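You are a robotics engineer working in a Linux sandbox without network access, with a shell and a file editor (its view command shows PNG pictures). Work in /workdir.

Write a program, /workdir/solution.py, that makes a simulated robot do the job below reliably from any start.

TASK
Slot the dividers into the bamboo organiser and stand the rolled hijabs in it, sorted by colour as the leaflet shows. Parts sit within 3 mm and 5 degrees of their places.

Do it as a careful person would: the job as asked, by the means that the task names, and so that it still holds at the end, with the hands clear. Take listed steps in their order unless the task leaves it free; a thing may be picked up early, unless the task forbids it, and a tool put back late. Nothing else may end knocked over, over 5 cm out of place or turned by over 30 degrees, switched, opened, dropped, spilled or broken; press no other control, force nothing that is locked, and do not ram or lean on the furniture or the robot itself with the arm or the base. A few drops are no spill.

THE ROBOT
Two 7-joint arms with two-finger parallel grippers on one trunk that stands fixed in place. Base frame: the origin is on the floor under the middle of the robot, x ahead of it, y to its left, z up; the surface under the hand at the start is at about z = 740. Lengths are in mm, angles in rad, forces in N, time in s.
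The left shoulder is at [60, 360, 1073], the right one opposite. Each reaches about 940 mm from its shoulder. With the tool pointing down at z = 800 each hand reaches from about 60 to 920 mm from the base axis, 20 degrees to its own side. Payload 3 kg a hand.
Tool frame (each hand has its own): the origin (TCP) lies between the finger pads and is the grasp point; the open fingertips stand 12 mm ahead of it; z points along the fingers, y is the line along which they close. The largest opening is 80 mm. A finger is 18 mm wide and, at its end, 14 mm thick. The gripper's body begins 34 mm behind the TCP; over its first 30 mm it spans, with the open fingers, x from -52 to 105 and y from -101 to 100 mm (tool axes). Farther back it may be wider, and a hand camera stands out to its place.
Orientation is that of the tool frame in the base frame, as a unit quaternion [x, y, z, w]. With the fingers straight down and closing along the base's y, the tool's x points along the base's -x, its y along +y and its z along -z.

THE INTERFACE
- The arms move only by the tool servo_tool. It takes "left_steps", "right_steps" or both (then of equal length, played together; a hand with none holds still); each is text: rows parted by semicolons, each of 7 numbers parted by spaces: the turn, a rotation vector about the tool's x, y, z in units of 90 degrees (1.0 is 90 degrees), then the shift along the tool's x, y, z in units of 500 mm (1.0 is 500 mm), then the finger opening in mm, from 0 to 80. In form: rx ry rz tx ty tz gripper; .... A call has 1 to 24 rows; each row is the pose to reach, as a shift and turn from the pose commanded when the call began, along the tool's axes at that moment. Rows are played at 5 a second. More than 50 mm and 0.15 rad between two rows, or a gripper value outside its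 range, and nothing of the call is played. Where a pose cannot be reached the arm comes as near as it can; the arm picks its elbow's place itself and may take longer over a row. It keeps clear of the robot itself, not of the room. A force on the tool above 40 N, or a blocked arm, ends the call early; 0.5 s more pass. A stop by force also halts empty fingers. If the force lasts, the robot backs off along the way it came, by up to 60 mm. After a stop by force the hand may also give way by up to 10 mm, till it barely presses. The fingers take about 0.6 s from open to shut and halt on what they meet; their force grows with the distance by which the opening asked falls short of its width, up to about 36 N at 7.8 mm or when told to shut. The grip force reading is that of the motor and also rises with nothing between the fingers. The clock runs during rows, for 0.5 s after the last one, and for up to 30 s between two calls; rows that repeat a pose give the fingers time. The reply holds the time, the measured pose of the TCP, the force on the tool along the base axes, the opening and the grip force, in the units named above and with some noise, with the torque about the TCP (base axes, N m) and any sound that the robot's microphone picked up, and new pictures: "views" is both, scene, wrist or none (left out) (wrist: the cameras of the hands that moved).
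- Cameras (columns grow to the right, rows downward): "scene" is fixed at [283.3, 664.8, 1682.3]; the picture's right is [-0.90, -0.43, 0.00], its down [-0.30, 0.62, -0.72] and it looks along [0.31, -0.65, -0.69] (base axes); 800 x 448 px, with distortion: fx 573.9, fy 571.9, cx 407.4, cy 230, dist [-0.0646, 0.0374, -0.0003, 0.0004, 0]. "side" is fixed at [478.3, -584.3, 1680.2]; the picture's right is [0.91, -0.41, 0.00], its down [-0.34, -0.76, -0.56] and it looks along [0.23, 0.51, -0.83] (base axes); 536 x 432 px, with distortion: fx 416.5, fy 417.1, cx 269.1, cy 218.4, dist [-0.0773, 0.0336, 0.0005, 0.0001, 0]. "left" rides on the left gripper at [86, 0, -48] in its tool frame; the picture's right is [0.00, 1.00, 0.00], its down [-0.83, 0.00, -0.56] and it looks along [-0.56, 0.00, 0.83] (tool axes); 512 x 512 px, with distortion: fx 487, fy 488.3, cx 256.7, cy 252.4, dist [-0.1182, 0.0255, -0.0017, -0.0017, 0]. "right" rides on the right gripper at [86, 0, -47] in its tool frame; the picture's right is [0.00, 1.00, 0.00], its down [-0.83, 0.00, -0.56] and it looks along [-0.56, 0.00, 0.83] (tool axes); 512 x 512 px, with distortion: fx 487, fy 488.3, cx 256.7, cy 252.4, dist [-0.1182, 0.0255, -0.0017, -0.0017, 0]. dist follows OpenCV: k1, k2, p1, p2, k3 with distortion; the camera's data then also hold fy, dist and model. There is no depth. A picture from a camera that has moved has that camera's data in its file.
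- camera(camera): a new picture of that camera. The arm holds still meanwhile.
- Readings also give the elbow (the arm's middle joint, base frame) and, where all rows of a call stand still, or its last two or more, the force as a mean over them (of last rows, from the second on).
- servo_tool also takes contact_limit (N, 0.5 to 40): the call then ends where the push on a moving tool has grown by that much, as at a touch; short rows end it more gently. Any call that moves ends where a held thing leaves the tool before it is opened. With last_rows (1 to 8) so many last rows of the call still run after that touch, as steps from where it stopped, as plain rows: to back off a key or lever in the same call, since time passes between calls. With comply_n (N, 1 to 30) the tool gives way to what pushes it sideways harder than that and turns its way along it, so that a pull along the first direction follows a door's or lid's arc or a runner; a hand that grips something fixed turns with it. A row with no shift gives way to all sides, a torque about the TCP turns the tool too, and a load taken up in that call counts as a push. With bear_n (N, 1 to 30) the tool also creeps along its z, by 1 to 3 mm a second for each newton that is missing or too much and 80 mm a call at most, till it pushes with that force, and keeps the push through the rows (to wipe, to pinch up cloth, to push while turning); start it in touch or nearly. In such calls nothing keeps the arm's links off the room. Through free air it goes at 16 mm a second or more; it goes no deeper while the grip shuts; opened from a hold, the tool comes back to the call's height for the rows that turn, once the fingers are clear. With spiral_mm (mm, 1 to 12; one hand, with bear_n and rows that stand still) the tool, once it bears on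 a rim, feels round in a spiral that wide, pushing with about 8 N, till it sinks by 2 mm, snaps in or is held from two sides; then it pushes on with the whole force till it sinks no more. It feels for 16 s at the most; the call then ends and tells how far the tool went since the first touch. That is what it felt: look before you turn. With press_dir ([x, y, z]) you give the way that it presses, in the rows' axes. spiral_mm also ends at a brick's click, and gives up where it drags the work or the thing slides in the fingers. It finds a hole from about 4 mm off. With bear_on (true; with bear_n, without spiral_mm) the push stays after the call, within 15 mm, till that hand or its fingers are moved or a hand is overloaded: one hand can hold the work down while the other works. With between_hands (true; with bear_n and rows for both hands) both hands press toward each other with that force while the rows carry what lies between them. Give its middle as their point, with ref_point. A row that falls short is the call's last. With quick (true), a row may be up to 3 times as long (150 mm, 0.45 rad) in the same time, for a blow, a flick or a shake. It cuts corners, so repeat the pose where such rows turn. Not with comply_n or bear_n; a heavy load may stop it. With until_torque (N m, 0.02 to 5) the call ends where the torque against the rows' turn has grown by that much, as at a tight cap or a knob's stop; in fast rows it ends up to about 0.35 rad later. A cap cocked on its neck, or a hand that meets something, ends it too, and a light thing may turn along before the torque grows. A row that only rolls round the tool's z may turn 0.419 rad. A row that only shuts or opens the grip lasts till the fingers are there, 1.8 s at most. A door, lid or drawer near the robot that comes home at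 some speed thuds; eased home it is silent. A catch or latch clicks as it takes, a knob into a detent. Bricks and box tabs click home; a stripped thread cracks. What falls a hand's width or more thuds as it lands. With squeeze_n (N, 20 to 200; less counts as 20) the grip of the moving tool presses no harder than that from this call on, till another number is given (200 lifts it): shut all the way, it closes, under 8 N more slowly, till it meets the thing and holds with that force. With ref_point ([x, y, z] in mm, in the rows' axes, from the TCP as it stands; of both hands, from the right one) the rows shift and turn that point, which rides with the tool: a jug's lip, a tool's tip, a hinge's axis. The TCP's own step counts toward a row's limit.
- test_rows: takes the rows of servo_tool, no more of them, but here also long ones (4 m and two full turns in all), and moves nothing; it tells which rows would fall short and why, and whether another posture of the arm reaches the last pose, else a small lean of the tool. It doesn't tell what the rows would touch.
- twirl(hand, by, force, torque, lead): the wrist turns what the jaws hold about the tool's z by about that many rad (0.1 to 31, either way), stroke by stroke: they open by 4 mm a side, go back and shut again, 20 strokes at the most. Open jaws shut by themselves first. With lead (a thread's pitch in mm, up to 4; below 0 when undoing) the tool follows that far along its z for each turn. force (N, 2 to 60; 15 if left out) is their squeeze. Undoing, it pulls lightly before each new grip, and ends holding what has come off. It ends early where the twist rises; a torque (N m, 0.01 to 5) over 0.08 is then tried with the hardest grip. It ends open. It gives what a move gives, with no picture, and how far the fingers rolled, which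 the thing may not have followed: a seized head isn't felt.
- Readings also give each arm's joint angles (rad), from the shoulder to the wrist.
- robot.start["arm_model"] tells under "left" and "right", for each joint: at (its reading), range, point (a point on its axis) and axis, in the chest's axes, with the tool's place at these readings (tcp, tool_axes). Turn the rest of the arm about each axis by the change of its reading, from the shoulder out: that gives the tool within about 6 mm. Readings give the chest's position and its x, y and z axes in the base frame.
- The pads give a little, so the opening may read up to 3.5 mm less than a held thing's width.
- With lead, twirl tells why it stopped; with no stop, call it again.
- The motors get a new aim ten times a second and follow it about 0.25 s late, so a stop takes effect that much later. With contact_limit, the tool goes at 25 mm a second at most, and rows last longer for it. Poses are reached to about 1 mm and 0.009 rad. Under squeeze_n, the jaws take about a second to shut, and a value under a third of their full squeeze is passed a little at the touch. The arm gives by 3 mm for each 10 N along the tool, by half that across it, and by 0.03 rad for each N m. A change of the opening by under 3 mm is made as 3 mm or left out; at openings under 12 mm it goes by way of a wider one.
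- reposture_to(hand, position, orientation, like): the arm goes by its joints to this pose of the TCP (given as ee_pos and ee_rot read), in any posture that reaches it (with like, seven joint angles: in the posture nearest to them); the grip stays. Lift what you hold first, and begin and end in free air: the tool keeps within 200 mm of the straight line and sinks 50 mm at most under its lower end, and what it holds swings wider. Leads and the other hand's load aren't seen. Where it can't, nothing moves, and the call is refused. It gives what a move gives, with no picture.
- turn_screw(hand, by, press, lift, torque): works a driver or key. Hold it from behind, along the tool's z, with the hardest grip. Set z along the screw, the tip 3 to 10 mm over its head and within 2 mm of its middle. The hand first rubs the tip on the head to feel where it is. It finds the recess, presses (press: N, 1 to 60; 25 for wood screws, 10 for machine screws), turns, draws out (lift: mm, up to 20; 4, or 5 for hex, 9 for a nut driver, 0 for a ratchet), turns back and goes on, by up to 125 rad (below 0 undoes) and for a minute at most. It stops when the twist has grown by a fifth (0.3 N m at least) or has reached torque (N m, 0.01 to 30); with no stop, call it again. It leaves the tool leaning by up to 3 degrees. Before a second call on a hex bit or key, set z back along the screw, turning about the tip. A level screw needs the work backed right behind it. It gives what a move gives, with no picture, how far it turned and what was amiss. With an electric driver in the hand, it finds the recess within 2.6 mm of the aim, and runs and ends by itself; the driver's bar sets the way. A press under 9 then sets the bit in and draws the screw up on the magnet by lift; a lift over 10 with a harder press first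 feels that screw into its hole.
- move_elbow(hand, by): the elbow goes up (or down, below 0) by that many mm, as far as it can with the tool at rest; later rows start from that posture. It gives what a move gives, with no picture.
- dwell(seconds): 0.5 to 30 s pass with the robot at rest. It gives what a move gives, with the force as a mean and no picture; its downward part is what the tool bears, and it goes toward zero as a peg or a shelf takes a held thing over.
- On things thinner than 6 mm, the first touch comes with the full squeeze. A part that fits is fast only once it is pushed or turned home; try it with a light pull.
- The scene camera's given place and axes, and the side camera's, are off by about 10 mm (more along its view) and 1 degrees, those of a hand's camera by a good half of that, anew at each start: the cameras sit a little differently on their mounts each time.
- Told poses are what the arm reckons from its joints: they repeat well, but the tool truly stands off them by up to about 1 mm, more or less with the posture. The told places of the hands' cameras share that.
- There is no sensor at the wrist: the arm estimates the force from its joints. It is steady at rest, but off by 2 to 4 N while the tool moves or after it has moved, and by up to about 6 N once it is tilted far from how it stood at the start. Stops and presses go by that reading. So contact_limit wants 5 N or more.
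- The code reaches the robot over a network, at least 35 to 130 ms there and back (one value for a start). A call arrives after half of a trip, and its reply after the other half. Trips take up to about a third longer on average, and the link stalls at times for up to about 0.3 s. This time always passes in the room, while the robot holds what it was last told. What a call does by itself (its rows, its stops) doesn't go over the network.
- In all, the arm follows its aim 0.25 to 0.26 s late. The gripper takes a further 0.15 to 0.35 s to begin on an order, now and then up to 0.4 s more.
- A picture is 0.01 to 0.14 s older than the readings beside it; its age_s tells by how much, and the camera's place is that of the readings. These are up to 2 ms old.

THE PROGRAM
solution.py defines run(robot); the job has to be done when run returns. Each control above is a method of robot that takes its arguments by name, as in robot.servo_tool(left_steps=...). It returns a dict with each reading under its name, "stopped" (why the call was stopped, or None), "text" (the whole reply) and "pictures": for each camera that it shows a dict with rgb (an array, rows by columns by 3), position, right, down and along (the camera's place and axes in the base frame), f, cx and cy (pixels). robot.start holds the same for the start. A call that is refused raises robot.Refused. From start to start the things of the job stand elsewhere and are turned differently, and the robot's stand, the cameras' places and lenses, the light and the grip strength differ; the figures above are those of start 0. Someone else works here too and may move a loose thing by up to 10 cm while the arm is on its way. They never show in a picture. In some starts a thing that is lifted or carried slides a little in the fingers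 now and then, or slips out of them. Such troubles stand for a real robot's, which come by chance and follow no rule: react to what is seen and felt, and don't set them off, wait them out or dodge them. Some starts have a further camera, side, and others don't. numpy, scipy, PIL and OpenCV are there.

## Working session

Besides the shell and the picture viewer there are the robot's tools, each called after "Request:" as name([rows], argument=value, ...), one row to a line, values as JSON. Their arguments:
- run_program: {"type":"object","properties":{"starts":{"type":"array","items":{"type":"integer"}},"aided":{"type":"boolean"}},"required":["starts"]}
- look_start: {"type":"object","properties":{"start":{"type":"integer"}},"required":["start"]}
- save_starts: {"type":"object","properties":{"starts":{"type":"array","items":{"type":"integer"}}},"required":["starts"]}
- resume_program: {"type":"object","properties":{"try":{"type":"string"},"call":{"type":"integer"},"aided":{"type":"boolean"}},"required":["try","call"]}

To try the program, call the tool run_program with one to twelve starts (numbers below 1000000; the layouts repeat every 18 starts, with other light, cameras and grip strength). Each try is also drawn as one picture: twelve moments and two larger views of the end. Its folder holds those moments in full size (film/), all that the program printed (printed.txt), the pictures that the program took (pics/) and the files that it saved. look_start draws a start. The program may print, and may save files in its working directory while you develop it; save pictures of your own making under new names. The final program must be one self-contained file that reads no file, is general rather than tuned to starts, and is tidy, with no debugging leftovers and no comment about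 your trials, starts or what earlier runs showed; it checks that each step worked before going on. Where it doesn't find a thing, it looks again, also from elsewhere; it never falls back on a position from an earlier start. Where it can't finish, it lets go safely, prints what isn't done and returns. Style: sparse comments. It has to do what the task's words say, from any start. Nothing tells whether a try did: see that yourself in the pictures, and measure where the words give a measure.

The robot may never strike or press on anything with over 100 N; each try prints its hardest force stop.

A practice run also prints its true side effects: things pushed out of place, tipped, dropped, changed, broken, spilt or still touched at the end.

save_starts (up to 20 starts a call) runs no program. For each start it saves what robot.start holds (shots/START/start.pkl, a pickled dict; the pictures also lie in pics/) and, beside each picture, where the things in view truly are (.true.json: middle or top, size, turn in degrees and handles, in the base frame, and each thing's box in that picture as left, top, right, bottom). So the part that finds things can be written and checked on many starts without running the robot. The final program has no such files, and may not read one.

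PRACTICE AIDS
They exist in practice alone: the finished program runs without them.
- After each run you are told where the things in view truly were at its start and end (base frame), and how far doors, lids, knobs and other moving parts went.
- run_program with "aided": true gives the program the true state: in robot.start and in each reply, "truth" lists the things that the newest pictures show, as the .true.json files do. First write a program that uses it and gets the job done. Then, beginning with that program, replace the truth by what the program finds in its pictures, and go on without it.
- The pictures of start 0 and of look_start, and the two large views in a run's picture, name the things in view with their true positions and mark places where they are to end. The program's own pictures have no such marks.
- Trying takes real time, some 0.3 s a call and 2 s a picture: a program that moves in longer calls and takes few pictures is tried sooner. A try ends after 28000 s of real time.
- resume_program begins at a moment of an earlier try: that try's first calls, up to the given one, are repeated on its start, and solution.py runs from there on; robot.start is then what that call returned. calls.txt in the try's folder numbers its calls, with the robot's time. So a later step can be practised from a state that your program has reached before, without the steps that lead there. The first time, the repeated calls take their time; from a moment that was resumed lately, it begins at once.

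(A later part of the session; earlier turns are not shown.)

```bash
cd /workdir; cat dev/p1b_fallen.py dev/p2_arm.py dev/p3_scene.py
```

```text
# ---------------------------------------------------------------- things that have fallen

def colour_share(view, typical):
    """For each pixel, how likely it is to show a small thing of this shade rather than the rest."""
    rgb = cv2.GaussianBlur(view.rgb, (0, 0), 1.5)
    colour = np.exp(typical[:3] + 4 * typical[3]) - 8
    light = (rgb.sum(2, keepdims=True) + 1) / colour.sum()
    tint = (shade(rgb) - shade(light * colour))[..., :3] @ np.array([[1, 1], [-1, 1], [0, -2]]) / [1.41, 2.45]
    miss = np.dstack([tint / 0.065, np.log(light) / 0.6 - 0.1])
    bins = tuple(np.clip(np.rint(2 * miss) + 10, 0, 20).astype(int).transpose(2, 0, 1))
    common = np.zeros((21, 21, 21))
    np.add.at(common, bins, 8 / light.size)
    common = ndimage.gaussian_filter(common, 0.8)[bins]
    fitting = np.exp(-(miss ** 2).sum(2) / 2) / 15.7
    return (fitting / (fitting + 5 * common + 0.002)).astype(np.float32)


def pointing(at, axis):
    """A pose with its z along the axis and its y level."""
    return (shift(*at) @ turn('z', np.degrees(np.arctan2(axis[1], axis[0])))
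            @ turn('y', np.degrees(np.arccos(np.clip(axis[2], -1, 1)))))


def guess_rolls(views, typical, others, near, count):
    """Likely poses of a roll of this shade, by the space that its colour fills in all the views."""
    step = 6.0
    axes = near[0] + span(250, step), near[1] + span(250, step), np.arange(TABLE - 9, TABLE + 190, step)
    grid = np.stack(np.meshgrid(*axes, indexing='ij'), -1)
    points = grid.reshape(-1, 3)
    total, seen_by = np.zeros(len(points)), np.zeros(len(points))
    for view in views:
        pixels = view.project(points)
        seen = view.inside(pixels)
        seen[seen] = view.sees(points[seen], others)
        share = view.sample(pixels.reshape(len(grid), -1, 2), colour_share(view, typical)).ravel()
        total += seen * np.log(share + 0.1)
        seen_by += seen
    filled = np.exp((total - 1.5) / (seen_by + 0.65)) - 0.1
    filled[np.min([points[:, 2] - TABLE] + [solid.distance(points) for solid in others], 0) < -1] = -0.15
    filled = filled.reshape(grid.shape[:3])
    blobs = ndimage.gaussian_filter(filled, 2.5)
    peaks = np.argwhere(blobs == ndimage.maximum_filter(blobs, 9))
    body = np.array([(r * np.cos(a + z), r * np.sin(a + z), z) for z in range(-42, 43, 7)
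                     for r, n in ((10, 3), (20, 7)) for a in np.arange(n) * 2 * np.pi / n])
    turns = [turn('z', yaw) @ turn('y', tilt) for tilt in range(0, 91, 15)
             for yaw in np.arange(0, 180 if tilt == 90 else 360, 15 / max(np.sin(np.radians(tilt)), 0.04))]
    moves = np.array(list(itertools.product(span(24, 6), repeat=3)))
    guesses = []
    for peak in sorted(peaks, key=lambda p: -blobs[tuple(p)])[:count]:
        scores = [ndimage.map_coordinates(filled, (peak + (moves[:, None] + carry(t, body)) / step).T, order=0).mean(0)
                  for t in turns]
        best, move = np.unravel_index(np.argmax(scores), np.shape(scores))
        guesses.append((np.max(scores), shift(*grid[tuple(peak)] + moves[move]) @ turns[best]))
    return sorted(guesses, key=lambda guess: -guess[0])


def fit_roll(views, pose, others):
    """The share of the outline borne out by a roll near this pose, and that roll."""
    roll = Roll(pose)
    for wide in (2, 1):
        grid, tilts = wide * span(6, 1.5), wide * span(0.12, 0.04)
        search_edges(views, roll, {0: grid, 1: grid, 2: grid, 3: tilts, 4: tilts}, others)
    share, visible = fit_edges(views, roll, (4, 4, 4, 0.08, 0.08, 0), others)
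    return share * min(1, visible / 150), roll


def top_evidence(views, roll):
    """Above 0 where the spirals show the roll's z end to be its top; the underside's winds the other way."""
    evidence = 0.0
    for view, (sign, flip) in itertools.product(views, ((1, 0), (-1, 180))):
        end = roll.pose @ turn('y', flip) @ shift(z=ROLL_HALF[2])
        flat, valid = view.flatten(end, span(28, 0.5), span(28, 0.5))
        if unit(view.eye - end[:3, 3]) @ end[:3, 2] > 0.4 and valid.all():
            top, underside = (spiral_match(picture, 0.5)[48:65, 48:65].max() for picture in (flat, flat[::-1]))
            evidence += sign * (top - underside)
    return evidence


def find_fallen_roll(views, typical, others, near):
    fits = [(filled, *fit_roll(views, pose, others))
            for filled, pose in guess_rolls(views, typical, others, near, 4) if filled > 0.07]
    fits = [(filled + 2 * share, roll) for filled, share, roll in fits if filled + 2 * share > 1.3]
    if not fits:
        return None
    roll = max(fits, key=lambda fit: fit[0])[1]
    evidence = top_evidence(views, roll) + 0.03 * roll.pose[2, 2]
    roll.pose = pointing(roll.at, roll.pose[:3, 2] * (1 if evidence > 0 else -1))
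    return roll


def edge_support(view, field, points, tangents):
    """How strong an edge runs along each point's tangent; a low constant outside the picture."""
    pixels = view.project(points)
    x, y = np.moveaxis(unit(view.project(points + tangents) - pixels), -1, 0)
    seen = view.sample(pixels, field)
    return np.where(view.inside(pixels), seen[..., 0] * (y * y - x * x) - seen[..., 1] * 2 * x * y, 0.1)


class NewEdges:
    """The edges in a view that the known solids don't account for."""

    def __init__(self, view, solids):
        self.view, size = view, view.rgb.shape[1::-1]
        pixels = np.stack(np.meshgrid(*(np.arange(0.5, n, 2) for n in size)), -1)
        rays = view.rays(pixels)
        table = (view.eye[2] - TABLE) / np.maximum(-rays[:, 2], 0.1)
        ends = view.eye + rays * table[:, None]
        depth = table * np.min([np.minimum(s.entry(view.eye, ends), 1) for s in solids + view.blockers], 0)
        depth = depth.reshape(pixels.shape[:2]).astype(np.float32)
        known = cv2.dilate(np.float32(np.abs(cv2.Laplacian(depth, -1)) > 0.5), np.ones((3, 3)))
        self.known, self.depth = (cv2.resize(image, size) for image in (known, depth))
        self.field = cv2.GaussianBlur(edge_vectors(view.rgb, 0.8), (0, 0), 1.5)

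    def support(self, points, tangents):
        """How strong a new edge runs along each point's tangent; a low constant where none could show."""
        view, pixels = self.view, self.view.project(points)
        clear = np.linalg.norm(points - view.eye, axis=-1) < view.sample(pixels, self.depth) + 5
        clear &= view.sample(pixels, self.known) < 0.5
        return np.where(clear, edge_support(view, self.field, points, tangents), 0.1)

    def outline(self, thing):
        points, tangents = thing.edges(self.view.eye)
        return self.support(carry(thing.pose, points), tangents @ thing.pose[:3, :3].T).mean()

    def segments(self):
        """The straight ones, each as the two rays to its ends."""
        detector, rgb = cv2.createLineSegmentDetector(), self.view.rgb
        found = [detector.detect(np.clip(picture, 0, 255).astype(np.uint8))[0]
                 for picture in (16 * np.sqrt(rgb.mean(2)), 90 + 130 * yellowness(rgb))]
        ends = np.vstack([f.reshape(-1, 2, 2) for f in found if f is not None] + [[[(0, 0), (99, 0)]]])
        known = self.view.sample(np.linspace(ends[:, 0], ends[:, 1], 12), self.known).mean(0)
        fresh = (np.linalg.norm(ends[:, 0] - ends[:, 1], axis=1) > 45) & (known < 0.75)
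        return self.view.rays(np.vstack([ends[fresh], ends[-1:]])).reshape(-1, 2, 3)


def find_lines(edges, others):
    """Straight edges in space that the views agree on, and that belong to nothing known."""
    lines = []
    for (a, fan_a), (b, fan_b) in itertools.permutations([(e.view, e.segments()) for e in edges], 2):
        normal_a, normal_b = (unit(np.cross(fan[:, 0], fan[:, 1])) for fan in (fan_a, fan_b))
        depth = (normal_b @ (b.eye - a.eye))[:, None] / (np.einsum('bk,aek->abe', normal_b, fan_a) + 1e-9)
        ends = a.eye + fan_a[:, None] * depth[..., None]
        sight, middle = unit(ends.mean(2) - b.eye), unit(fan_b.sum(1))
        lines.append(ends[(np.abs(normal_a @ normal_b.T) < 0.97) & (np.abs(ends[..., 2] - TABLE - 75) < 78).all(2)
                          & ((sight * middle).sum(2) > (fan_b[:, 0] * middle).sum(1))])
    lines = np.vstack(lines)
    if not len(lines):
        return []
    length = np.linalg.norm(lines[:, 1] - lines[:, 0], axis=1)
    points = lines[:, :1] + (lines[:, 1:] - lines[:, :1]) * np.linspace(0.05, 0.95, 12)[:, None]
    tangents = unit(lines[:, 1:] - lines[:, :1])
    score = np.mean([e.support(points, tangents).mean(1) for e in edges], 0) - 0.1
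    known = np.min([solid.distance(points) for solid in others], 0).max(1) < 2.5
    score *= length ** 0.25 * (length < 265) * ~known
    chosen = []
    while len(chosen) < 40 and score.max() > 0:
        best = score.argmax()
        chosen.append(lines[best])
        off = np.linalg.norm(np.cross(lines - lines[best, 0], tangents[best]), axis=2).max(1)
        score[(off < 3.5) & (np.linalg.norm((lines - lines[best]).mean(1), axis=1) < 130)] = 0
    return chosen


def guess_dividers(edges, is_long, others):
    """Likely poses of a divider, each swung about a line in space as its long edge."""
    model = Divider(np.eye(4), is_long)
    hx, _, hz = model.half
    swings, slides = np.radians(np.arange(0, 360, 4.0)), span(hx, 2.0)
    guesses = []
    for a, b in find_lines(edges, others):
        x = unit(b - a)
        level = unit(np.cross(x, (0.01, 0, 1)))
        across = np.cos(swings)[:, None] * level + np.sin(swings)[:, None] * np.cross(x, level)

        def support(along, out, tangents):
            points = (a + b) / 2 + along[:, None, None] * x + out[:, None] * across[:, None, None]
            return np.mean([e.support(points, tangents) for e in edges], 0)

        along = span(2 * hx + 4, 2.0)
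        sides = ndimage.uniform_filter1d(support(along, np.array([0, 2 * hz]), x).mean(2), int(hx), axis=1)
        ribs = support(along, np.arange(6, 2 * hz, 9), across[:, None, None])

        def at(values, offset):
            return values[:, np.searchsorted(along, slides + offset - 1)]

        score = at(sides, 0) + (at(ribs.mean(2), -hx) + at(ribs.mean(2), hx)) / 2
        notches = [np.mean([at(half.mean(2), n + side) for n in model.notches for side in (-2, 2)], 0)
                   for half in (ribs[..., :3], ribs[..., 3:])]
        score = score + 0.7 * np.array(notches)
        far, swing, slide = np.unravel_index(score.argmax(), score.shape)
        z = across[swing] * model.notched_edge * (1 if far else -1)
        pose = shift(*(a + b) / 2 + slides[slide] * x + hz * across[swing])
        pose[:3, :3] = np.c_[x, np.cross(z, x), z]
        guesses.append((score.max(), pose))
    return sorted(guesses, key=lambda guess: -guess[0])


def fit_divider(views, pose, is_long, others):
    """The share of the outline borne out by a divider near this pose, and that divider."""
    divider = Divider(pose, is_long)
    search_edges(views, divider, {1: span(4, 1), 2: span(4, 1), 3: span(0.12, 0.04),
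                                  4: span(0.03, 0.01), 5: span(0.03, 0.01)}, others)
    search_edges(views, divider, {0: span(8, 0.5)}, others)
    share, visible = fit_edges(views, divider, (3, 3, 3, 0.08, 0.03, 0.03), others)
    return share * min(1, visible / 200), divider


def plain_face(views, divider, others):
    """Whether the views show, where this divider would be, a face that isn't bamboo."""
    hx = divider.half[0]
    points = carry(divider.pose, list(itertools.product(np.linspace(10 - hx, hx - 10, 14), [0], (-20, -7, 7, 20))))
    colours = np.vstack([view.sample(view.project(points))[view.sees(points, others)] for view in views])
    return len(colours) > 40 and np.percentile(yellowness(colours), 65) < 0.55


def find_fallen_divider(views, is_long, others):
    edges, poses, fits = [NewEdges(view, others) for view in views], [], []
    for _, pose in guess_dividers(edges, is_long, others):
        if (len(poses) < 10 and all(apart(pose, p)[0] > 4 or abs(pose[:3, 2] @ p[:3, 2]) < 0.99 for p in poses)
                and plain_face(views, Divider(pose, is_long), others)):
            poses.append(pose)
    for pose, flip in itertools.product(poses, (0, 180)):
        share, divider = fit_divider(views, pose @ turn('x', flip), is_long, others)
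        if share > 0.76 and clearance(divider.face(), others) > -8 and plain_face(views, divider, others):
            fits.append((share + np.mean([e.outline(divider) for e in edges]), divider))
    merit, divider = max(fits, key=lambda fit: fit[0], default=(0, None))
    return divider if merit > 1.12 else None


# ---------------------------------------------------------------- the arms

FLIP = np.diag([-1.0, 1.0, -1.0, 1.0])


def tool(at, yaw=0.0, pitch=0.0, lean=0.0):
    """Fingers down; pitch tips them away from the camera, lean towards one finger."""
    return shift(*at) @ turn('z', yaw) @ turn('x', lean) @ turn('y', -pitch) @ FLIP


def hand_points(opening):
    """Points over the fingers, and over the hand's lower surface and the wrist, in the tool frame."""
    def patch(xs, ys, zs):
        return np.array(list(itertools.product(xs, ys, zs)), float)

    across = np.linspace(-1, 1, 5)
    inner = opening / 2
    fingers = np.vstack([patch(9.5 * across, [inner, inner + 7, inner + 14], [12, 4, -4]),
                         patch(11 * across[::2], [inner + 20], [-12]),
                         patch(11 * across[::2], [inner + 26], [-21])])
    body = np.vstack([patch(18 * across, np.linspace(-92, 92, 19), [-33]),
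                      patch(21 * across, [-102, 102], [-43, -62]),
                      patch([-24, 24], np.linspace(-100, 100, 11), [-62]),
                      patch([-52, -40, -29], [-22, 0, 22], [-39]),
                      patch([-52], [-22, 0, 22], [-60, -82]),
                      patch([92], [-13, 0, 13], [-41]), patch([73], [-13, 13], [-54]),
                      patch([112], [-13, 13], [-64]),
                      patch([-42, 42], [-42, 42], [-110, -160, -210, -260])])
    return np.vstack([fingers, fingers * [1, -1, 1]]), body


def finger_solids(pose, opening):
    return [Solid(pose @ shift(0, s * (opening / 2 + out), z), half)
            for s in (-1, 1) for out, z, half in ((8, 3, (10, 8, 10)), (14, -20, (13, 13, 15)))]


def hand_solids(pose, opening):
    return finger_solids(pose, opening) + [
        Solid(pose @ shift(z=-66), (26, 102, 33)), Solid(pose @ shift(-35, 0, -70), (18, 23, 32)),
        Solid(pose @ shift(72, 0, -72), (42, 18, 32)), Solid(pose @ shift(z=-190), (58, 58, 92), True)]


class Trouble(Exception):
    """A step didn't work out; it may be tried again."""


class Dropped(Trouble):
    def __init__(self, thing):
        super().__init__('it slipped out of the fingers')
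        self.thing = thing


class Arm:
    def __init__(self, robot, name):
        self.robot, self.name = robot, name
        self.side = 1 if name == 'left' else -1
        self.home = tool((520, self.side * 490, 1080))
        self.base, self.mount, self.bias = np.eye(4), np.eye(4), np.zeros(3)
        self.held = self.in_hand = self.held_width = self.came_from = None
< truncated lines 291-310 >
...reading
        self.opening = reply[self.name + '_gripper_width']
        self.joints = list(reply[self.name + '_joint angles'])

    def picture(self):
        return self.robot.camera(camera=self.name)['pictures'][self.name]

    def roll(self, pose):
        """The wrist's last joint at this pose, in degrees."""
        out = pose[:3, 3] - self.wrist_back * pose[:3, 2] - self.shoulder
        bearing = np.degrees(np.arctan2(out @ pose[:3, 1], -out @ pose[:3, 0]))
        return wrap(45 - self.side * bearing) - 45

    def spare_reach(self, pose):
        """By how many mm the arm could stretch further; below 0 the pose is out of reach."""
        out = pose[:3, 3] - self.wrist_back * pose[:3, 2] - self.shoulder
        axial = out @ pose[:3, 2]
        stretch = np.hypot(axial, np.sqrt(max(out @ out - axial ** 2, 0)) - self.wrist_out)
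        if not -195 < self.roll(pose) < 108:
            return -100.0
        return min(self.span - stretch, stretch - 250)

    def wrists(self, pose):
        """Where the middle of the wrist may be at this pose, as the elbow swings."""
        x, y, _ = carry(inv(pose), self.shoulder)
        angles = np.arctan2(y, x) + np.array([-0.6, 0, 0.6])
        return carry(pose, np.c_[self.wrist_out * np.cos(angles), self.wrist_out * np.sin(angles),
                                 np.full(3, -self.wrist_back)])

    def between(self, a, b, step):
        """Poses from a to b; the hand turns the way round that the wrist allows."""
        def yaw(pose):
            level = pose[:3, :3] @ FLIP[:3, :3]
            return np.degrees(np.arctan2(level[1, 0] - level[0, 1], level[0, 0] + level[1, 1]))

        swing = wrap(yaw(b) - yaw(a))
        swing += 360 * round((self.side * (self.roll(b) - self.roll(a)) - swing) / 360)
        rest = Rotation.from_matrix(a[:3, :3].T @ turn('z', -swing)[:3, :3] @ b[:3, :3]).as_rotvec()
        angle = np.hypot(np.radians(swing), np.linalg.norm(rest))
        n = int(max(1, np.ceil(np.linalg.norm(b[:3, 3] - a[:3, 3]) / step), np.ceil(angle / 0.125)))
        poses = []
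        for k in np.arange(1, n + 1) / n:
            pose = turn('z', k * swing) @ a @ twist([0, 0, 0, *(k * rest)])
            pose[:3, 3] = a[:3, 3] + k * (b[:3, 3] - a[:3, 3])
            if angle > 0.25:
                lack = min(self.spare_reach(a), self.spare_reach(b), 15) - self.spare_reach(pose)
                pose[:2, 3] += unit((self.shoulder - pose[:3, 3])[:2]) * np.clip(1.3 * lack, 0, 40)
            poses.append(pose)
        return poses

    def rows(self, poses):
        steps = [untwist(inv(self.aim) @ pose) for pose in poses]
        return ';'.join(' '.join('%.6f' % v for v in (*(s[3:] / (np.pi / 2)), *(s[:3] / 500), self.grip))
                        for s in steps)

    def move(self, *stops, grip=None, step=45.0, rest=0, **options):
        """Goes through the given poses; False where the arm was stopped or fell short."""
        if grip is not None:
            self.grip = float(np.clip(grip, 0, 80))
        poses = [self.aim]
        for stop in stops:
            poses += self.between(poses[-1], stop, step)
        poses = poses[1:] + [poses[-1]] * (rest if stops else max(rest, 1))
        may_correct = bool(stops) and not options
        while poses:
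            batch, poses = poses[:22], poses[22:]
            self.read(self.robot.servo_tool(**{self.name + '_steps': self.rows(batch)}, **options))
            miss = apart(self.pose, batch[-1])
            stopped = self.reply['stopped'] or ''
            pressed = np.linalg.norm(self.reply[self.name + '_ft_force']) > 12
            arrived = (not stopped and 'short by' not in self.reply['text']
                       and miss[0] < (8 if pressed else 25) and miss[1] < 5)
            self.aim = batch[-1] if arrived and miss[0] < 4 else self.pose
            if self.held and ('left the tool' in stopped or self.opening < self.held_width - 2.5):
                self.held.pose = self.pose @ self.in_hand
                lost, self.held = self.held, None
                raise Dropped(lost)
            if not arrived:
                return False
            if miss[0] >= 4 and not pressed and (poses or may_correct):
                may_correct, poses = may_correct and bool(poses), batch[-1:] * 2 + poses
        return True

    def settle(self, pose, within=0.4):
        """Works off what the arm's last move fell short of this pose."""
        for _ in range(3):
            if np.linalg.norm((pose - self.pose)[:2, 3]) < within:
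                break
            self.aim = self.pose
            self.move(pose, rest=1)

    def rebase(self, offset, views):
        """Shifts this arm's reckoning, and its views, to agree with the other arm's."""
        change = shift(*offset)
        self.base, self.aim, self.pose = (change @ pose for pose in (self.base, self.aim, self.pose))
        for view in views:
            view.pose = change @ view.pose

    def take(self, thing):
        self.held, self.in_hand, self.held_width = thing, inv(self.pose) @ thing.pose, self.opening
        self.came_from = thing.pose

    @property
    def holds_askew(self):
        """Whether the held thing is taken otherwise than from its top."""
        return slant(inv(self.in_hand)) > 30

    def release(self, opening):
        self.held.pose = self.pose @ self.in_hand
        self.held = None
        self.move(grip=opening)

    def ease(self):
        """Lifts an elbow that has drifted sideways, before the shoulder winds up."""
        if 0.6 < abs(self.joints[2]) < 1.55:
            self.read(self.robot.move_elbow(hand=self.name, by=200))

    def unwind(self):
        """Brings an empty arm whose shoulder has wound up home by its joints."""
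        if abs(self.joints[2]) >= 1.55 and not self.held:
            self.read(self.robot.reposture_to(
                hand=self.name, position=self.home[:3, 3].tolist(), like=self.first_posture,
                orientation=Rotation.from_matrix(self.home[:3, :3]).as_quat().tolist()))
            self.aim = self.pose

    def look(self):
        view = View(self.picture())
        self.sightings.append((self.reading, view.told))
        view.pose = self.base @ view.told @ self.mount
        view.tool = self.base @ view.told @ inv(self.camera)
        view.blockers = finger_solids(view.tool, self.opening)
        self.aim = self.pose = view.tool
        if self.held:
            self.held.pose = view.tool @ self.in_hand
        return view

    def align_readings(self):
        """Tells the camera's place on the hand from the steady error in the tool's readings."""
        tools, cameras = (np.array(poses) for poses in zip(*self.sightings))
        design = [np.c_[pose[:3, :3], np.eye(3)] for pose in tools] + [np.c_[np.zeros((3, 3)), 0.2 * np.eye(3)]]
        x = np.linalg.lstsq(np.vstack(design), np.r_[(cameras - tools)[:, :3, 3].ravel(), 0, 0, 0], rcond=None)[0]
        self.camera[:3, :3] = Rotation.from_matrix((inv(tools) @ cameras)[:, :3, :3]).mean().as_matrix()
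        self.camera[:3, 3], self.bias = x[:3], x[3:]

    def aimed(self, target, distance, yaw, pitch):
        pose = tool((0, 0, 0), yaw, pitch)
        camera = pose @ self.camera
        pose[:3, 3] = target - distance * camera[:3, 2] - camera[:3, 3]
        return pose

    def viewpoint(self, target, distance, yaw=0.0, pitch=-15.0):
        """A pose within reach, as like the wished one as may be, whose camera looks at the target."""
        for dyaw, dpitch in sorted(itertools.product(range(-90, 91, 15), range(-10, 46, 5)),
                                   key=lambda d: abs(d[0]) / 4 + abs(d[1])):
            pose = self.aimed(target, distance, yaw + dyaw, pitch + dpitch)
            if self.spare_reach(pose) > 15 and pose[2, 3] > TRAVEL - 20:
                return pose
        return None


# ---------------------------------------------------------------- what is known of the table

def shows_tops(view, tops):
    """Whether a roll's spiral at each of these points could be made out."""
    sight = view.eye - tops
    whole = [view.sees(tops + corner) for corner in itertools.product((-21, 21), (-21, 21), (0,))]
    return np.all(whole, 0) & (np.linalg.norm(sight, axis=1) < 450) & (unit(sight)[:, 2] > 0.7)


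class Scene:
    def __init__(self):
        self.tray = self.leaflet = None
        self.rolls, self.spare, self.lying, self.racks = [], [], [], []
        self.last_seen, self.strays, self.lost_dividers = {}, {}, []
        self.shades = {colour: shade(rgb) for colour, rgb in COLOURS.items()}
        self.pictures = 0

    def roll(self, colour):
        return next((roll for roll in self.rolls if roll.colour == colour), None)

    def loose(self, but=()):
        return [thing for thing in self.rolls + self.spare + self.lying if thing not in but]

    def solids(self, but=()):
        return self.tray.parts() + self.loose(but) + (self.leaflet.parts() if self.leaflet else [])

    def obstacles(self, but=()):
        return self.solids(but) + self.racks

    def note_spare(self, dividers):
        """Notes the dividers that stand in racks, and the base and ribs under each."""
        self.spare = dividers
        for foot in (at_height(divider.pose, TABLE) for divider in dividers):
            if all(part.distance(foot[:3, 3]) > 0 for part in self.racks):
                self.racks += [Solid(foot, RACK_HALF)] + [Solid(foot @ shift(x), RIB_HALF) for x in (-70, 70)]

    def room(self, pose, opening, but=(), touch=0):
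        """The least gap between the hand at this pose and anything else; the last mm of the fingers may touch."""
        fingers, body = hand_points(opening)
        points = carry(pose, np.vstack([fingers - (0, 0, touch), body]))
        within = 140 if slant(pose) < 15 else 260
        return clearance(points, [s for s in self.obstacles(but) if s.distance(pose[:3, 3]) < within])

    def free_spots(self, near, margin):
        """Places on the table that are this far from everything, the handiest first."""
        far_side = min([self.tray.at[0] + 60] + [d.at[0] - 90 for d in self.spare])
        spots = np.array([(x, y, TABLE + 30) for x in np.arange(330, far_side, 20) for y in range(-380, 281, 20)])
        gaps = np.min([solid.distance(spots) for solid in self.obstacles()], 0)
        spots = spots[gaps > min(margin, gaps.max() - 8)] - (0, 0, 30)
        return sorted(spots, key=lambda p: np.linalg.norm(p - near) / 4 + np.linalg.norm(p - self.tray.at))

    def forget(self, thing):
        for things in (self.rolls, self.spare, self.lying):
            things[:] = [other for other in things if other is not thing]

    def lose(self, thing):
        """Notes that a thing is somewhere near its last place, in a pose that has yet to be seen."""
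        self.forget(thing)
        if isinstance(thing, Roll):
            self.strays[thing.colour] = thing.at
        else:
            self.lost_dividers.append(thing.at)

    def fit(self, divider, groove):
        """Notes that the divider last lost has turned up in this groove."""
        self.lost_dividers.pop()
        self.tray.dividers.append((groove, divider.half))

    def over_tray(self, divider):
        return any(self.tray.covers(point, -WALL) for point in divider.face())

    def note_rolls(self, view):
        self.pictures += 1
        for top, colour in find_tops(view, RIM + 31):
            z = TABLE + 2 * ROLL_HALF[2] + FLOOR * self.tray.covers(top)
            top = view.eye + (top - view.eye) * (view.eye[2] - z) / (view.eye[2] - top[2])
            roll = next((r for r in self.rolls if np.linalg.norm(r.top - top) < 22
                         and np.linalg.norm(np.median(r.shades, 0) - colour) < 0.25), None)
            if roll is None:
                roll = Roll(np.eye(4))
                self.rolls.append(roll)
            roll.pose, roll.seen_in = shift(*top) @ shift(z=-ROLL_HALF[2]), self.pictures
            roll.shades.append(colour)
            roll.trail.append(top)
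        self.rolls = [roll for roll in self.rolls
                      if roll.seen_in == self.pictures or not shows_tops(view, roll.top[None])[0]]
        self.name_rolls()

    def name_rolls(self):
        if self.rolls:
            shades = np.array([np.median(roll.shades, 0) for roll in self.rolls])
            cost = ((shades[:, None] - shade(list(COLOURS.values()))) ** 2).sum(2)
            cost += np.array([[0.03 * np.tanh((self.pictures - roll.seen_in) / 5)] for roll in self.rolls])
            names = dict(zip(*linear_sum_assignment(cost)))
            for i, roll in enumerate(self.rolls):
                roll.colour = list(COLOURS)[names[i]] if i in names else None
                self.last_seen[roll.colour], self.shades[roll.colour] = roll.at, shades[i]

    def sight_tray(self, view, guess=None, slack=FLAT):
        """Where a picture of the whole tray shows it; None if it isn't near the guess."""
        tray = Tray(self.tray.pose if guess is None else guess)
        search_edges([view], tray, {0: span(6, 1), 1: span(6, 1), 5: span(0.02, 0.01)}, self.loose())
        share, visible = fit_edges([view], tray, slack, self.loose())
        return tray.pose if share > 0.7 and visible > 100 else None

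    def move_tray(self, pose):
        for roll in self.rolls:
            if self.tray.covers(roll.at) and roll.at[2] < RIM:
                roll.pose = pose @ inv(self.tray.pose) @ roll.pose
        self.tray.pose = pose

    def refine_tray(self, view):
        """Takes what a close view of part of the rim adds; False if it gainsays the tray's place."""
        tray = Tray(self.tray.pose)
        share, visible = fit_edges([view], tray, (1.5, 1.5, 0, 0, 0, 0.002), self.loose(), reaches=(7, 3))
        if share > 0.7 and visible > 25:
            self.move_tray(tray.pose)
        return share > 0.4 or visible < 40

    def seated(self, views, is_long, groove):
        """The divider that these views show right down in this groove, if there is one."""
        seat = self.tray.pose @ groove
        divider, others = Divider(seat, is_long), self.solids()
        search_edges(views, divider, {1: span(2, 0.5), 2: span(16, 0.5), 4: span(0.06, 0.01)}, others)
        share, visible = fit_edges(views, divider, (0, 2, 5, 0, 0.05, 0.01), others, reaches=(5, 2.5))
        off = np.abs(untwist(inv(seat) @ divider.pose))
        print('   seated', round(share, 2), visible, off * [1, 1, 1, 57, 57, 57])
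        down = off[2] + 0.6 * divider.half[0] * off[4] < 2.4 and off[1] < 2.6
        return divider if down and share > 0.65 and visible > 40 else None

    def anchor(self, view):
        """Corrects the view so that it shows the tray just where it is held to be."""
        pose = self.sight_tray(view, slack=(3, 3, 2, 0.004, 0.004, 0.02))
        if pose is None or apart(pose, self.tray.pose)[0] > 6:
            return False
        view.pose = self.tray.pose @ inv(pose) @ view.pose
        return True
```

```bash
cd /workdir; sed -n 1,420p dev/p4_job.py
```

```text
# ---------------------------------------------------------------- the job

GROOVES = ([(True, shift(0, y, FLOOR + LONG_HALF[2] - TRAY_HALF[2])) for y in LONG_GROOVES]
           + [(False, shift(x, 0, FLOOR + SHORT_HALF[2] - TRAY_HALF[2]) @ turn('z', 90)) for x in SHORT_GROOVES])
CELLS = {colour: shift(x, y, FLOOR + ROLL_HALF[2] - TRAY_HALF[2])
         for row, y in zip(PLAN, (64.3, 0, -64.3)) for colour, x in zip(row, (-96.3, -32, 32, 96.3))}
NO_PLAN = (np.inf, None, None, None)
ATTEMPTS = 10


def face_holds(divider, pitches):
    """Ways to hold a divider by its faces at the top edge, each with its drawback."""
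    offsets = (0, 16, -16, 32, -32, 48, -48, 80, -80) if divider.is_long else (0, 16, -16, 48, -48, 62, -62)
    if not divider.racked:
        offsets += (divider.half[0] - 21, 21 - divider.half[0])
    return [(abs(offset) / 25 + abs(pitch) / 5 + (divider.is_long and offset == 0), tool((offset, 0, 28), yaw, pitch))
            for yaw, pitch, offset in itertools.product((0, 180), pitches, offsets)]


def edge_holds(divider):
    """Ways to hold a fallen divider by its long edges: (drawback, hold, how far the fingertips may touch)."""
    holds, offsets, handiest = [], span(divider.half[0] - 16, 16), 16 if divider.is_long else 48
    across = [(10, 0, 0)] + [(4, pitch, lean) for pitch in (0, 15, -15, 30, -30) for lean in (0, 7, -7)]
    for side, yaw, offset, (depth, pitch, lean) in itertools.product((90, -90), (0, 180), offsets, across):
        hold = shift(offset) @ turn('x', side) @ tool((0, 0, depth), yaw, pitch, lean)
        drawback = 8 + depth / 6 + abs(pitch) / 12 + abs(lean) / 3 + abs(abs(offset) - handiest) / 20
        holds.append((drawback, hold, 17 - depth))
    rise = abs(divider.pose[2, 2])
    if 0.15 < rise < 0.7 and abs(divider.pose[2, 0]) < 0.3:
        for yaw, offset, pitch in itertools.product((0, 180), offsets, (0, 15, -15)):
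            at = carry(divider.pose, (offset, 0, 0)) + (0, 0, 8 - rise * divider.half[2])
            hold = inv(divider.pose) @ tool(at, heading(divider.pose) + yaw, pitch)
            holds.append((20 + abs(pitch) / 4 + abs(offset) / 40, hold, 10))
    return holds


def leaned(divider, hold, lean, above=0.0):
    """The hand astride the standing divider, and once the grip has tipped it on its foot."""
    up = np.sign(hold[2, 3])
    foot = shift(z=-up * divider.half[2])
    tipped = divider.pose @ foot @ turn('x', lean) @ inv(foot)
    straddle = tipped @ hold
    straddle[:3, 3] = (divider.pose @ hold)[:3, 3] + up * above * (tipped if abs(lean) > 12 else divider.pose)[:3, 2]
    return straddle, tipped @ hold


def astride(lean):
    """The opening that takes in a divider which is to be tipped by this much."""
    return 40 if abs(lean) > 12 else 18


def resting(hold):
    """How a roll in this hold can be put on the table: the angle it is tipped by, and its pose over the spot."""
    tipped = 90 * int(np.searchsorted((50, 140), slant(hold)))
    return tipped, shift(z=ROLL_HALF[0 if tipped == 90 else 2]) @ turn('y', tipped)


def fallen_holds(roll):
    """Ways to hold a fallen roll from which it can be put down, each with its drawback."""
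    fingers, body = hand_points(66)
    holds = []
    for angle, along, facing in itertools.product(range(0, 181, 15), (34, 29, 15, 0, -15, -29, -34), (0, 180)):
        hold = tool((0, 0, along), 0, angle) @ turn('z', facing)
        if (Roll(inv(hold)).distance(body).min() > 2
                and carry(resting(hold)[1] @ hold, np.vstack([fingers, body]))[:, 2].min() > 4):
            drawback = angle / 25 if angle < 50 else 6 + abs(along) / 30 + 6 * (angle > 140)
            holds += [(drawback + 2 * (abs(along) > 30), turn('z', spin) @ hold) for spin in range(0, 360, 20)]
    return [(drawback, hold) for drawback, hold in holds if slant(roll.pose @ hold) < 50]


def require(condition, trouble):
    if not condition:
        raise Trouble(trouble)


class Job:
    def __init__(self, robot):
        self.arms = [Arm(robot, 'left'), Arm(robot, 'right')]
        self.scene = Scene()
        self.awkward = []

    # moving about

    def other(self, arm):
        return self.arms[arm is self.arms[0]]

    def nearer(self, point):
        return self.arms[int(point[1] < 0)]

    def holder(self):
        return next((arm for arm in self.arms if arm.held), None)

    def shun(self, arm, pose, trouble):
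        """Gives up a step, and makes later plans avoid this pose."""
        self.awkward.append((arm, pose))
        raise Trouble(trouble)

    def reach(self, arm, *stops, goal=None, **options):
        if not arm.move(*stops, **options):
            self.shun(arm, stops[-1] if goal is None else goal, 'the %s hand was held up' % arm.name)

    def travel(self, arm, pose, grip=None, height=TRAVEL, goal=None):
        stops = [pose]
        if np.linalg.norm(pose[:2, 3] - arm.aim[:2, 3]) > 15 or apart(arm.aim, pose)[1] > 12:
            stops = [at_height(p, height) for p in (arm.aim, pose) if p[2, 3] < height - 5] + stops
        if not arm.move(*stops, grip=grip, rest=1):
            if arm.reply['stopped'] or arm.pose[2, 3] < height - 5:
                self.shun(arm, pose if goal is None else goal, 'the %s hand was held up' % arm.name)
            # The way led out of reach, so the hand goes round nearer to the shoulder.
            inward = shift(*70 * unit((arm.shoulder - arm.aim[:3, 3])[:2]))
            above = at_height(pose, max(height, pose[2, 3]))
            self.reach(arm, inward @ arm.aim, inward @ above, above, pose, goal=goal, rest=1)
        if not arm.held:
            arm.ease()

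    def park(self, arm):
        if apart(arm.aim, arm.home)[0] > 10:
            self.travel(arm, arm.home)
            arm.unwind()

    def view(self, arm, target, distance, yaw=0.0, pitch=-15.0):
        pose = arm.viewpoint(np.array(target, float), distance, yaw, pitch)
        if pose is not None:
            self.park(self.other(arm))
            self.travel(arm, pose, None if arm.held else 80)
        return arm.look()

    def cost(self, arm, pose, opening, but=(), touch=0):
        """How awkward it is for the arm to come down to this pose; inf where it can't."""
        way = [backed(pose, by) for by in ((0,) if slant(pose) < 20 else (0, 25, 50, 75))]
        reach = min(arm.spare_reach(p) for p in (pose, way[-1], at_height(way[-1], max(TRAVEL, pose[2, 3]))))
        if reach < 4 or slant(pose) > 52:
            return np.inf
        room = min(self.scene.room(p, opening, but, touch) for p in way)
        if slant(pose) > 20:
            room = min(room, clearance(arm.wrists(pose), self.scene.solids(but)) - 88)
        failures = sum(3 if a is arm and apart(p, pose)[1] < 7 else 1
                       for a, p in self.awkward if np.linalg.norm(p[:2, 3] - pose[:2, 3]) < 20)
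        return np.inf if room < 3 else 20 / reach + 15 / room + abs(arm.roll(pose) + 20) / 150 + failures

    def lay(self, arm, place, opening=None):
        """Lowers the held thing until it rests at this place, lets go and backs off."""
        thing, hand = arm.held, place @ inv(arm.in_hand)
        self.park(self.other(arm))
        self.travel(arm, raised(hand, 35), goal=hand)
        for _ in range(2):
            if arm.pose[2, 3] > hand[2, 3] + 6:
                arm.move(raised(hand, -5), step=3, contact_limit=8)
        arm.release(opening or arm.opening + 16)
        self.scene.lose(thing)
        self.reach(arm, backed(arm.aim, 50), step=12)

    # finding things

    def calibrate(self, arm):
        s = arm.side
        for x, y in ((600, 30 * s), (600, -120 * s), (500, 120 * s), (700, 0), (600, 30 * s)):
            first = self.view(arm, (x, y, RIM), 440, 0, -12)
            tray, score = find_tray([first])
            if score < 0.25:
                continue
            views = [self.view(arm, (*tray.at[:2], RIM), 340, s * yaw, pitch)
                     for yaw, pitch in ((55, -15), (0, 8), (-60, -20), (-125, -5))]
            mount, share = calibrate(views, [first], tray)
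            if share > 0.8:
                arm.mount = mount
                return tray, [first] + views
        raise Trouble("the organiser wasn't found")

    def survey(self):
        scene = self.scene = Scene()
        views, pairs = [], []
        for arm in self.arms:
            tray, seen = self.calibrate(arm)
            if scene.tray and np.linalg.norm(scene.tray.at - tray.at) < 8:
                arm.rebase(scene.tray.at - tray.at, seen)
            else:
                scene.tray = tray
            x, y = tray.at[:2]
            pairs.append([self.view(arm, (x + 215, y + arm.side * out, RIM), 330, 0, 0) for out in (30, 150)])
            seen += pairs[-1] + [self.view(arm, (x + ahead, y + arm.side * 255, RIM + 28), 370, 0, -22)
                                 for ahead in (110, -130)]
            arm.align_readings()
            for view in seen:
                scene.note_rolls(view)
            views += seen
        front, back = (e or 0.0 for e in label_evidence(views, scene.tray, scene.rolls))
        require(abs(front - back) > 0.15, "the organiser's label wasn't made out")
        if back > front:
            scene.tray.pose = scene.tray.pose @ turn('z', 180)
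        scene.leaflet = find_leaflet(pairs)
        require(scene.leaflet, "the leaflet wasn't found")
        scene.note_spare(find_racked(pairs[0] + pairs[1], True, [scene.tray, scene.leaflet], scene.solids()))
        self.sweep(lambda: len(scene.rolls) >= len(CELLS), scene.tray.at, views)

    def sweep(self, done, near, seen=()):
        """Looks over the table for standing rolls from one place outwards, until done() holds."""
        spots = np.array([(x, y, RIM + 28) for x in range(260, 901, 40) for y in range(-500, 461, 40)], float)
        spots = spots[self.scene.leaflet.distance(spots) > 60]
        spots = spots[np.argsort(np.linalg.norm(spots - near, axis=1))]
        for view in seen:
            spots = spots[~shows_tops(view, spots)]
        while len(spots) and not done():
            target = spots[np.linalg.norm(spots - spots[0], axis=1) < 130].mean(0)
            view = self.view(self.nearer(target), target, 370, 0, -25)
            self.scene.note_rolls(view)
            spots = spots[1:][~shows_tops(view, spots[1:])]

    def look_round(self, at):
        arm = self.nearer(at)
        views = [self.view(arm, (*at[:2], TABLE + 45), 380, arm.side * yaw, pitch)
                 for yaw, pitch in ((60, 0), (0, -28), (-15, 5), (-85, 0), (-150, -5))]
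        for view in views:
            self.scene.note_rolls(view)
        return views

    def search(self, find, near):
        """Looks round one place after another, from this one outwards, till find(views, place) gives a thing."""
        places = [np.array([x, y, RIM]) for x in (380, 700) for y in (-340, -50, 240)]
        for place in [near] + sorted(places, key=lambda p: np.linalg.norm(p - near)):
            thing = find(self.look_round(place), place)
            if thing and np.linalg.norm((thing.at - place)[:2]) > 100:
                thing = find(self.look_round(thing.at), thing.at)
            if thing:
                return thing
        raise Trouble("it wasn't found")

    def overlook_tray(self, arm):
        """A view of the tray from above, wherever it has got to."""
        scene = self.scene
        for yaw in (0, 40, -40):
            view = self.view(arm, scene.tray.at + (12, 0, TRAY_HALF[2]), 330, yaw, -25)
            pose = scene.sight_tray(view)
            if pose is not None:
                scene.move_tray(pose)
                return view
            wide = self.view(arm, (*scene.tray.at[:2], RIM), 480, yaw, -25)
            guess = find_tray([wide])[0].pose
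            if guess[:3, 0] @ scene.tray.pose[:3, 0] < 0:
                guess = guess @ turn('z', 180)
            pose = scene.sight_tray(wide, guess)
            if pose is not None:
                scene.move_tray(pose)
        raise Trouble("the organiser wasn't found")

    def find_divider(self, is_long):
        """The nearest divider of this kind in its rack, freshly measured."""
        scene = self.scene
        x, y = scene.tray.at[:2]
        known = sorted((d.at for d in scene.spare if d.is_long == is_long), key=lambda at: at[0])
        side = 1 if is_long else -1
        targets = known[:1] + [(x + 200, y + side * out, RIM - 29) for out in (140, 0, 280, -140, -280)]
        rest = [d for d in scene.spare if d.is_long != is_long]

        def look(at, distance=300, pitch=0):
            view = self.view(self.nearer(at), at, distance, 0, pitch)
            scene.note_rolls(view)
            return find_racked([view], is_long, [scene.tray, scene.leaflet] + rest,
                               scene.tray.parts() + scene.rolls + scene.lying)

        for target, stance in itertools.product(targets, ((), (380, -12))):
            found = look(target, *stance)
            if found and np.linalg.norm(found[0].at - target) > 45:
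                found = look(found[0].at) or found
            if found:
                scene.note_spare(rest + found)
                return found[0]
        scene.spare = rest
        scene.lost_dividers.append(np.array(targets[0]))
        raise Trouble("it wasn't found")

    def find_lost_divider(self, is_long, groove):
        """The divider last lost, however it lies, and whether it is down in this groove."""
        scene = self.scene
        scene.lying, seated = [], []

        def find(views, place):
            seated[:] = [scene.seated(views, is_long, groove)]
            return seated[0] or find_fallen_divider(views, is_long, scene.solids())

        divider = self.search(find, scene.lost_dividers.pop())
        scene.lost_dividers.append(divider.at)
        return divider, divider is seated[0]

    def find_roll(self, colour):
        """The standing roll of this colour; one that has fallen is stood up first."""
        scene = self.scene

        def find(views, place):
            roll = scene.roll(colour)
            if roll and roll.stands and top_evidence(views, roll) > 0:
                return roll
            scene.rolls = [r for r in scene.rolls if r.colour not in (colour, None)]
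            return find_fallen_roll(views, typical, scene.solids(), place)

        typical = scene.shades[colour]
        if colour not in scene.strays:
            near = scene.last_seen.get(colour, scene.tray.at)
            self.sweep(lambda: scene.roll(colour), near)
            if scene.roll(colour):
                return scene.roll(colour)
            scene.strays[colour] = near
        for _ in range(8):
            scene.forget(scene.roll(colour))
            scene.lying = [thing for thing in scene.lying if getattr(thing, 'colour', None) != colour]
            roll = self.search(find, scene.strays[colour])
            if roll in scene.rolls:
                del scene.strays[colour]
                return roll
            roll.colour, scene.strays[colour] = colour, roll.at
            scene.lying.append(roll)
            self.turn_up(roll)
        raise Trouble("it won't stand")

    def make_room(self, thing, plan):
        """Moves the standing roll that most hinders plan(ignored things); False if no rolls are to blame."""
        near = [roll for roll in self.scene.rolls if thing.distance(roll.top) < 150]
        free = [roll for roll in near if self.plan_roll(roll, None)[1]]
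        if not free or plan(near)[1] is None:
            return False
        self.clear_away(min(free, key=lambda roll: (plan([roll])[0], thing.distance(roll.top))).colour, thing)
        return True

    # dividers

    def plan_seat(self, arm, divider, hold, groove, but=()):
        """The cost of the better way round to put a held divider in, and that place in the tray."""
        places = [groove @ turn('z', flip) for flip in (0, 180)]
        costs = [self.cost(arm, self.scene.tray.pose @ place @ hold, 18, [divider, *but]) for place in places]
        return min(costs), places[int(np.argmin(costs))]

    def plan_divider(self, divider, groove, but=()):
        """The best (cost, arm, hold, lean) for taking a divider; lean is None for a hold by its long edges."""
        best, ignored = NO_PLAN, [divider, *but]
        holds = face_holds(divider, (0, 8, -8) if divider.racked else (0, 8, -8, 20, -20))
        tilt = slant(divider.pose @ FLIP)
        leans = sorted(span(tilt + 9 if 12 < tilt < 48 else 12, 3), key=abs)
        if divider.pose[2, 2] < 0:
            holds = [(30 + base, turn('x', 180) @ hold) for base, hold in holds]
        for arm, (base, hold) in itertools.product(self.arms, holds):
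            if base > best[0]:
                continue
            if hold[2, 3] > 0:
                base += self.plan_seat(arm, divider, hold, groove, but)[0]
            for lean in leans:
                total = base + abs(lean) / 2.5
                if total < best[0]:
                    straddle, grasp = leaned(divider, hold, lean)
                    way = [straddle, *arm.between(straddle, grasp, 13)]
                    total += max(self.cost(arm, pose, astride(lean), ignored) for pose in way)
                if total < best[0]:
                    best = (total, arm, hold, lean)
        if divider.racked:
            return best
        for arm, (total, hold, touch) in itertools.product(self.arms, edge_holds(divider)):
            if total < best[0]:
                total += self.cost(arm, divider.pose @ hold, 70, ignored, touch)
            if total < best[0]:
                best = (total, arm, hold, None)
        return best

    def plan_slide(self, divider, groove, but=()):
        """The best (cost, arm, pose, shift) for sliding a fallen divider by a fingertip to where it can be taken."""
        best, scene = NO_PLAN, self.scene
        rides = divider.face()[:, 2].max() > TABLE + RIB_HALF[2] - 1
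        solids = scene.solids([divider, *but]) + ([] if rides else scene.racks)
        gap = min(clearance(divider.face(), solids), 0) - 2
        for far, angle in itertools.product((40, 75), range(0, 360, 45 if abs(divider.pose[2, 2]) < 0.5 else 180)):
            way = far * turn('z', heading(divider.pose) + angle)[:3, 0]
            if any(clearance(divider.face() + k * way, solids) < gap for k in (0.25, 0.5, 0.75, 1)):
                continue
            slid = Divider(shift(*0.7 * way) @ divider.pose, divider.is_long)
            if clearance(slid.face(), scene.racks) < -3:
                slid.pose = raised(slid.pose, max(0, TABLE + RIB_HALF[2] - slid.lowest))
            base = far / 35 + self.plan_divider(slid, groove, [divider, *scene.rolls])[0]
            for arm, offset, yaw, pitch in itertools.product(self.arms, span(divider.half[0] - 31, 32),
                                                             range(0, 360, 90), (0, 20, -20)):
                at = carry(divider.pose, (offset, 0, 0))
                pose = tool(at + (0, 0, 14), heading(divider.pose) + yaw, pitch)
                total = base + abs(pitch) / 10 + abs(np.cross(at - divider.at, unit(way))[2]) / 8 + abs(offset) / 64
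                if total < best[0]:
                    total += max(self.cost(arm, shift(*k * way) @ pose, 0, [divider, *but], 8) for k in (0, 0.5, 1))
                if total < best[0]:
                    best = (total, arm, pose, way)
        return best

    def plan_handover(self, arm, groove):
        """The best (cost, the divider's pose in the air, the other hand's hold)."""
        taker, divider, given = self.other(arm), arm.held, inv(arm.in_hand)
        best = NO_PLAN[:3]
        for base, hold in face_holds(divider, (0, 8, -8)):
            points = carry(hold, np.vstack(hand_points(30)))
            room = min(solid.distance(points).min() for solid in hand_solids(given, arm.opening))
            if room < 12:
                continue
            base += 100 / room + self.plan_seat(taker, divider, hold, groove)[0]
            for tilt, yaw in itertools.product((45, 49), range(0, 360, 15)):
                pose = shift(500, 0, 1010) @ turn('z', yaw) @ turn('x', -tilt * np.sign(given[1, 2]))
                total = base + tilt - 45 + 8 * (0.71 - taker.side * pose[1, 2])
                if total < best[0]:
                    total += self.cost(arm, pose @ given, 58, [divider]) + self.cost(taker, pose @ hold, 30, [divider])
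                if total < best[0]:
                    best = (total, pose, hold)
        return best

    def post_spotter(self, arm, divider, hold, groove):
        """Sets the other arm where its camera sees most of a divider that this one holds over the groove."""
        spotter, tray = self.other(arm), self.scene.tray
        hanging = Divider(raised(tray.pose @ self.plan_seat(arm, divider, hold, groove)[1], 70), divider.is_long)
        target = (hanging.at + tray.at) / 2 + (0, 0, 10)
        best = (-np.inf, None)
        for turned, distance in itertools.product((0, 20, -20, 40, -40, 180, 160, 200, 140, 220), (420, 370)):
            pose = spotter.aimed(target, distance, heading(hanging.pose) + 90 + turned, 16)
            if spotter.spare_reach(pose) > 15 and pose[0, 3] < hanging.at[0] + 40:
                eye = (pose @ spotter.camera)[:3, 3]
                points = carry(hanging.pose, hanging.edges(eye)[0])
                hidden = np.any([solid.hides(eye, points, 1.5) for solid in hand_solids(hanging.pose @ hold, 4)], 0)
                aside = spotter.side * (pose[1, 3] - hanging.at[1])
```

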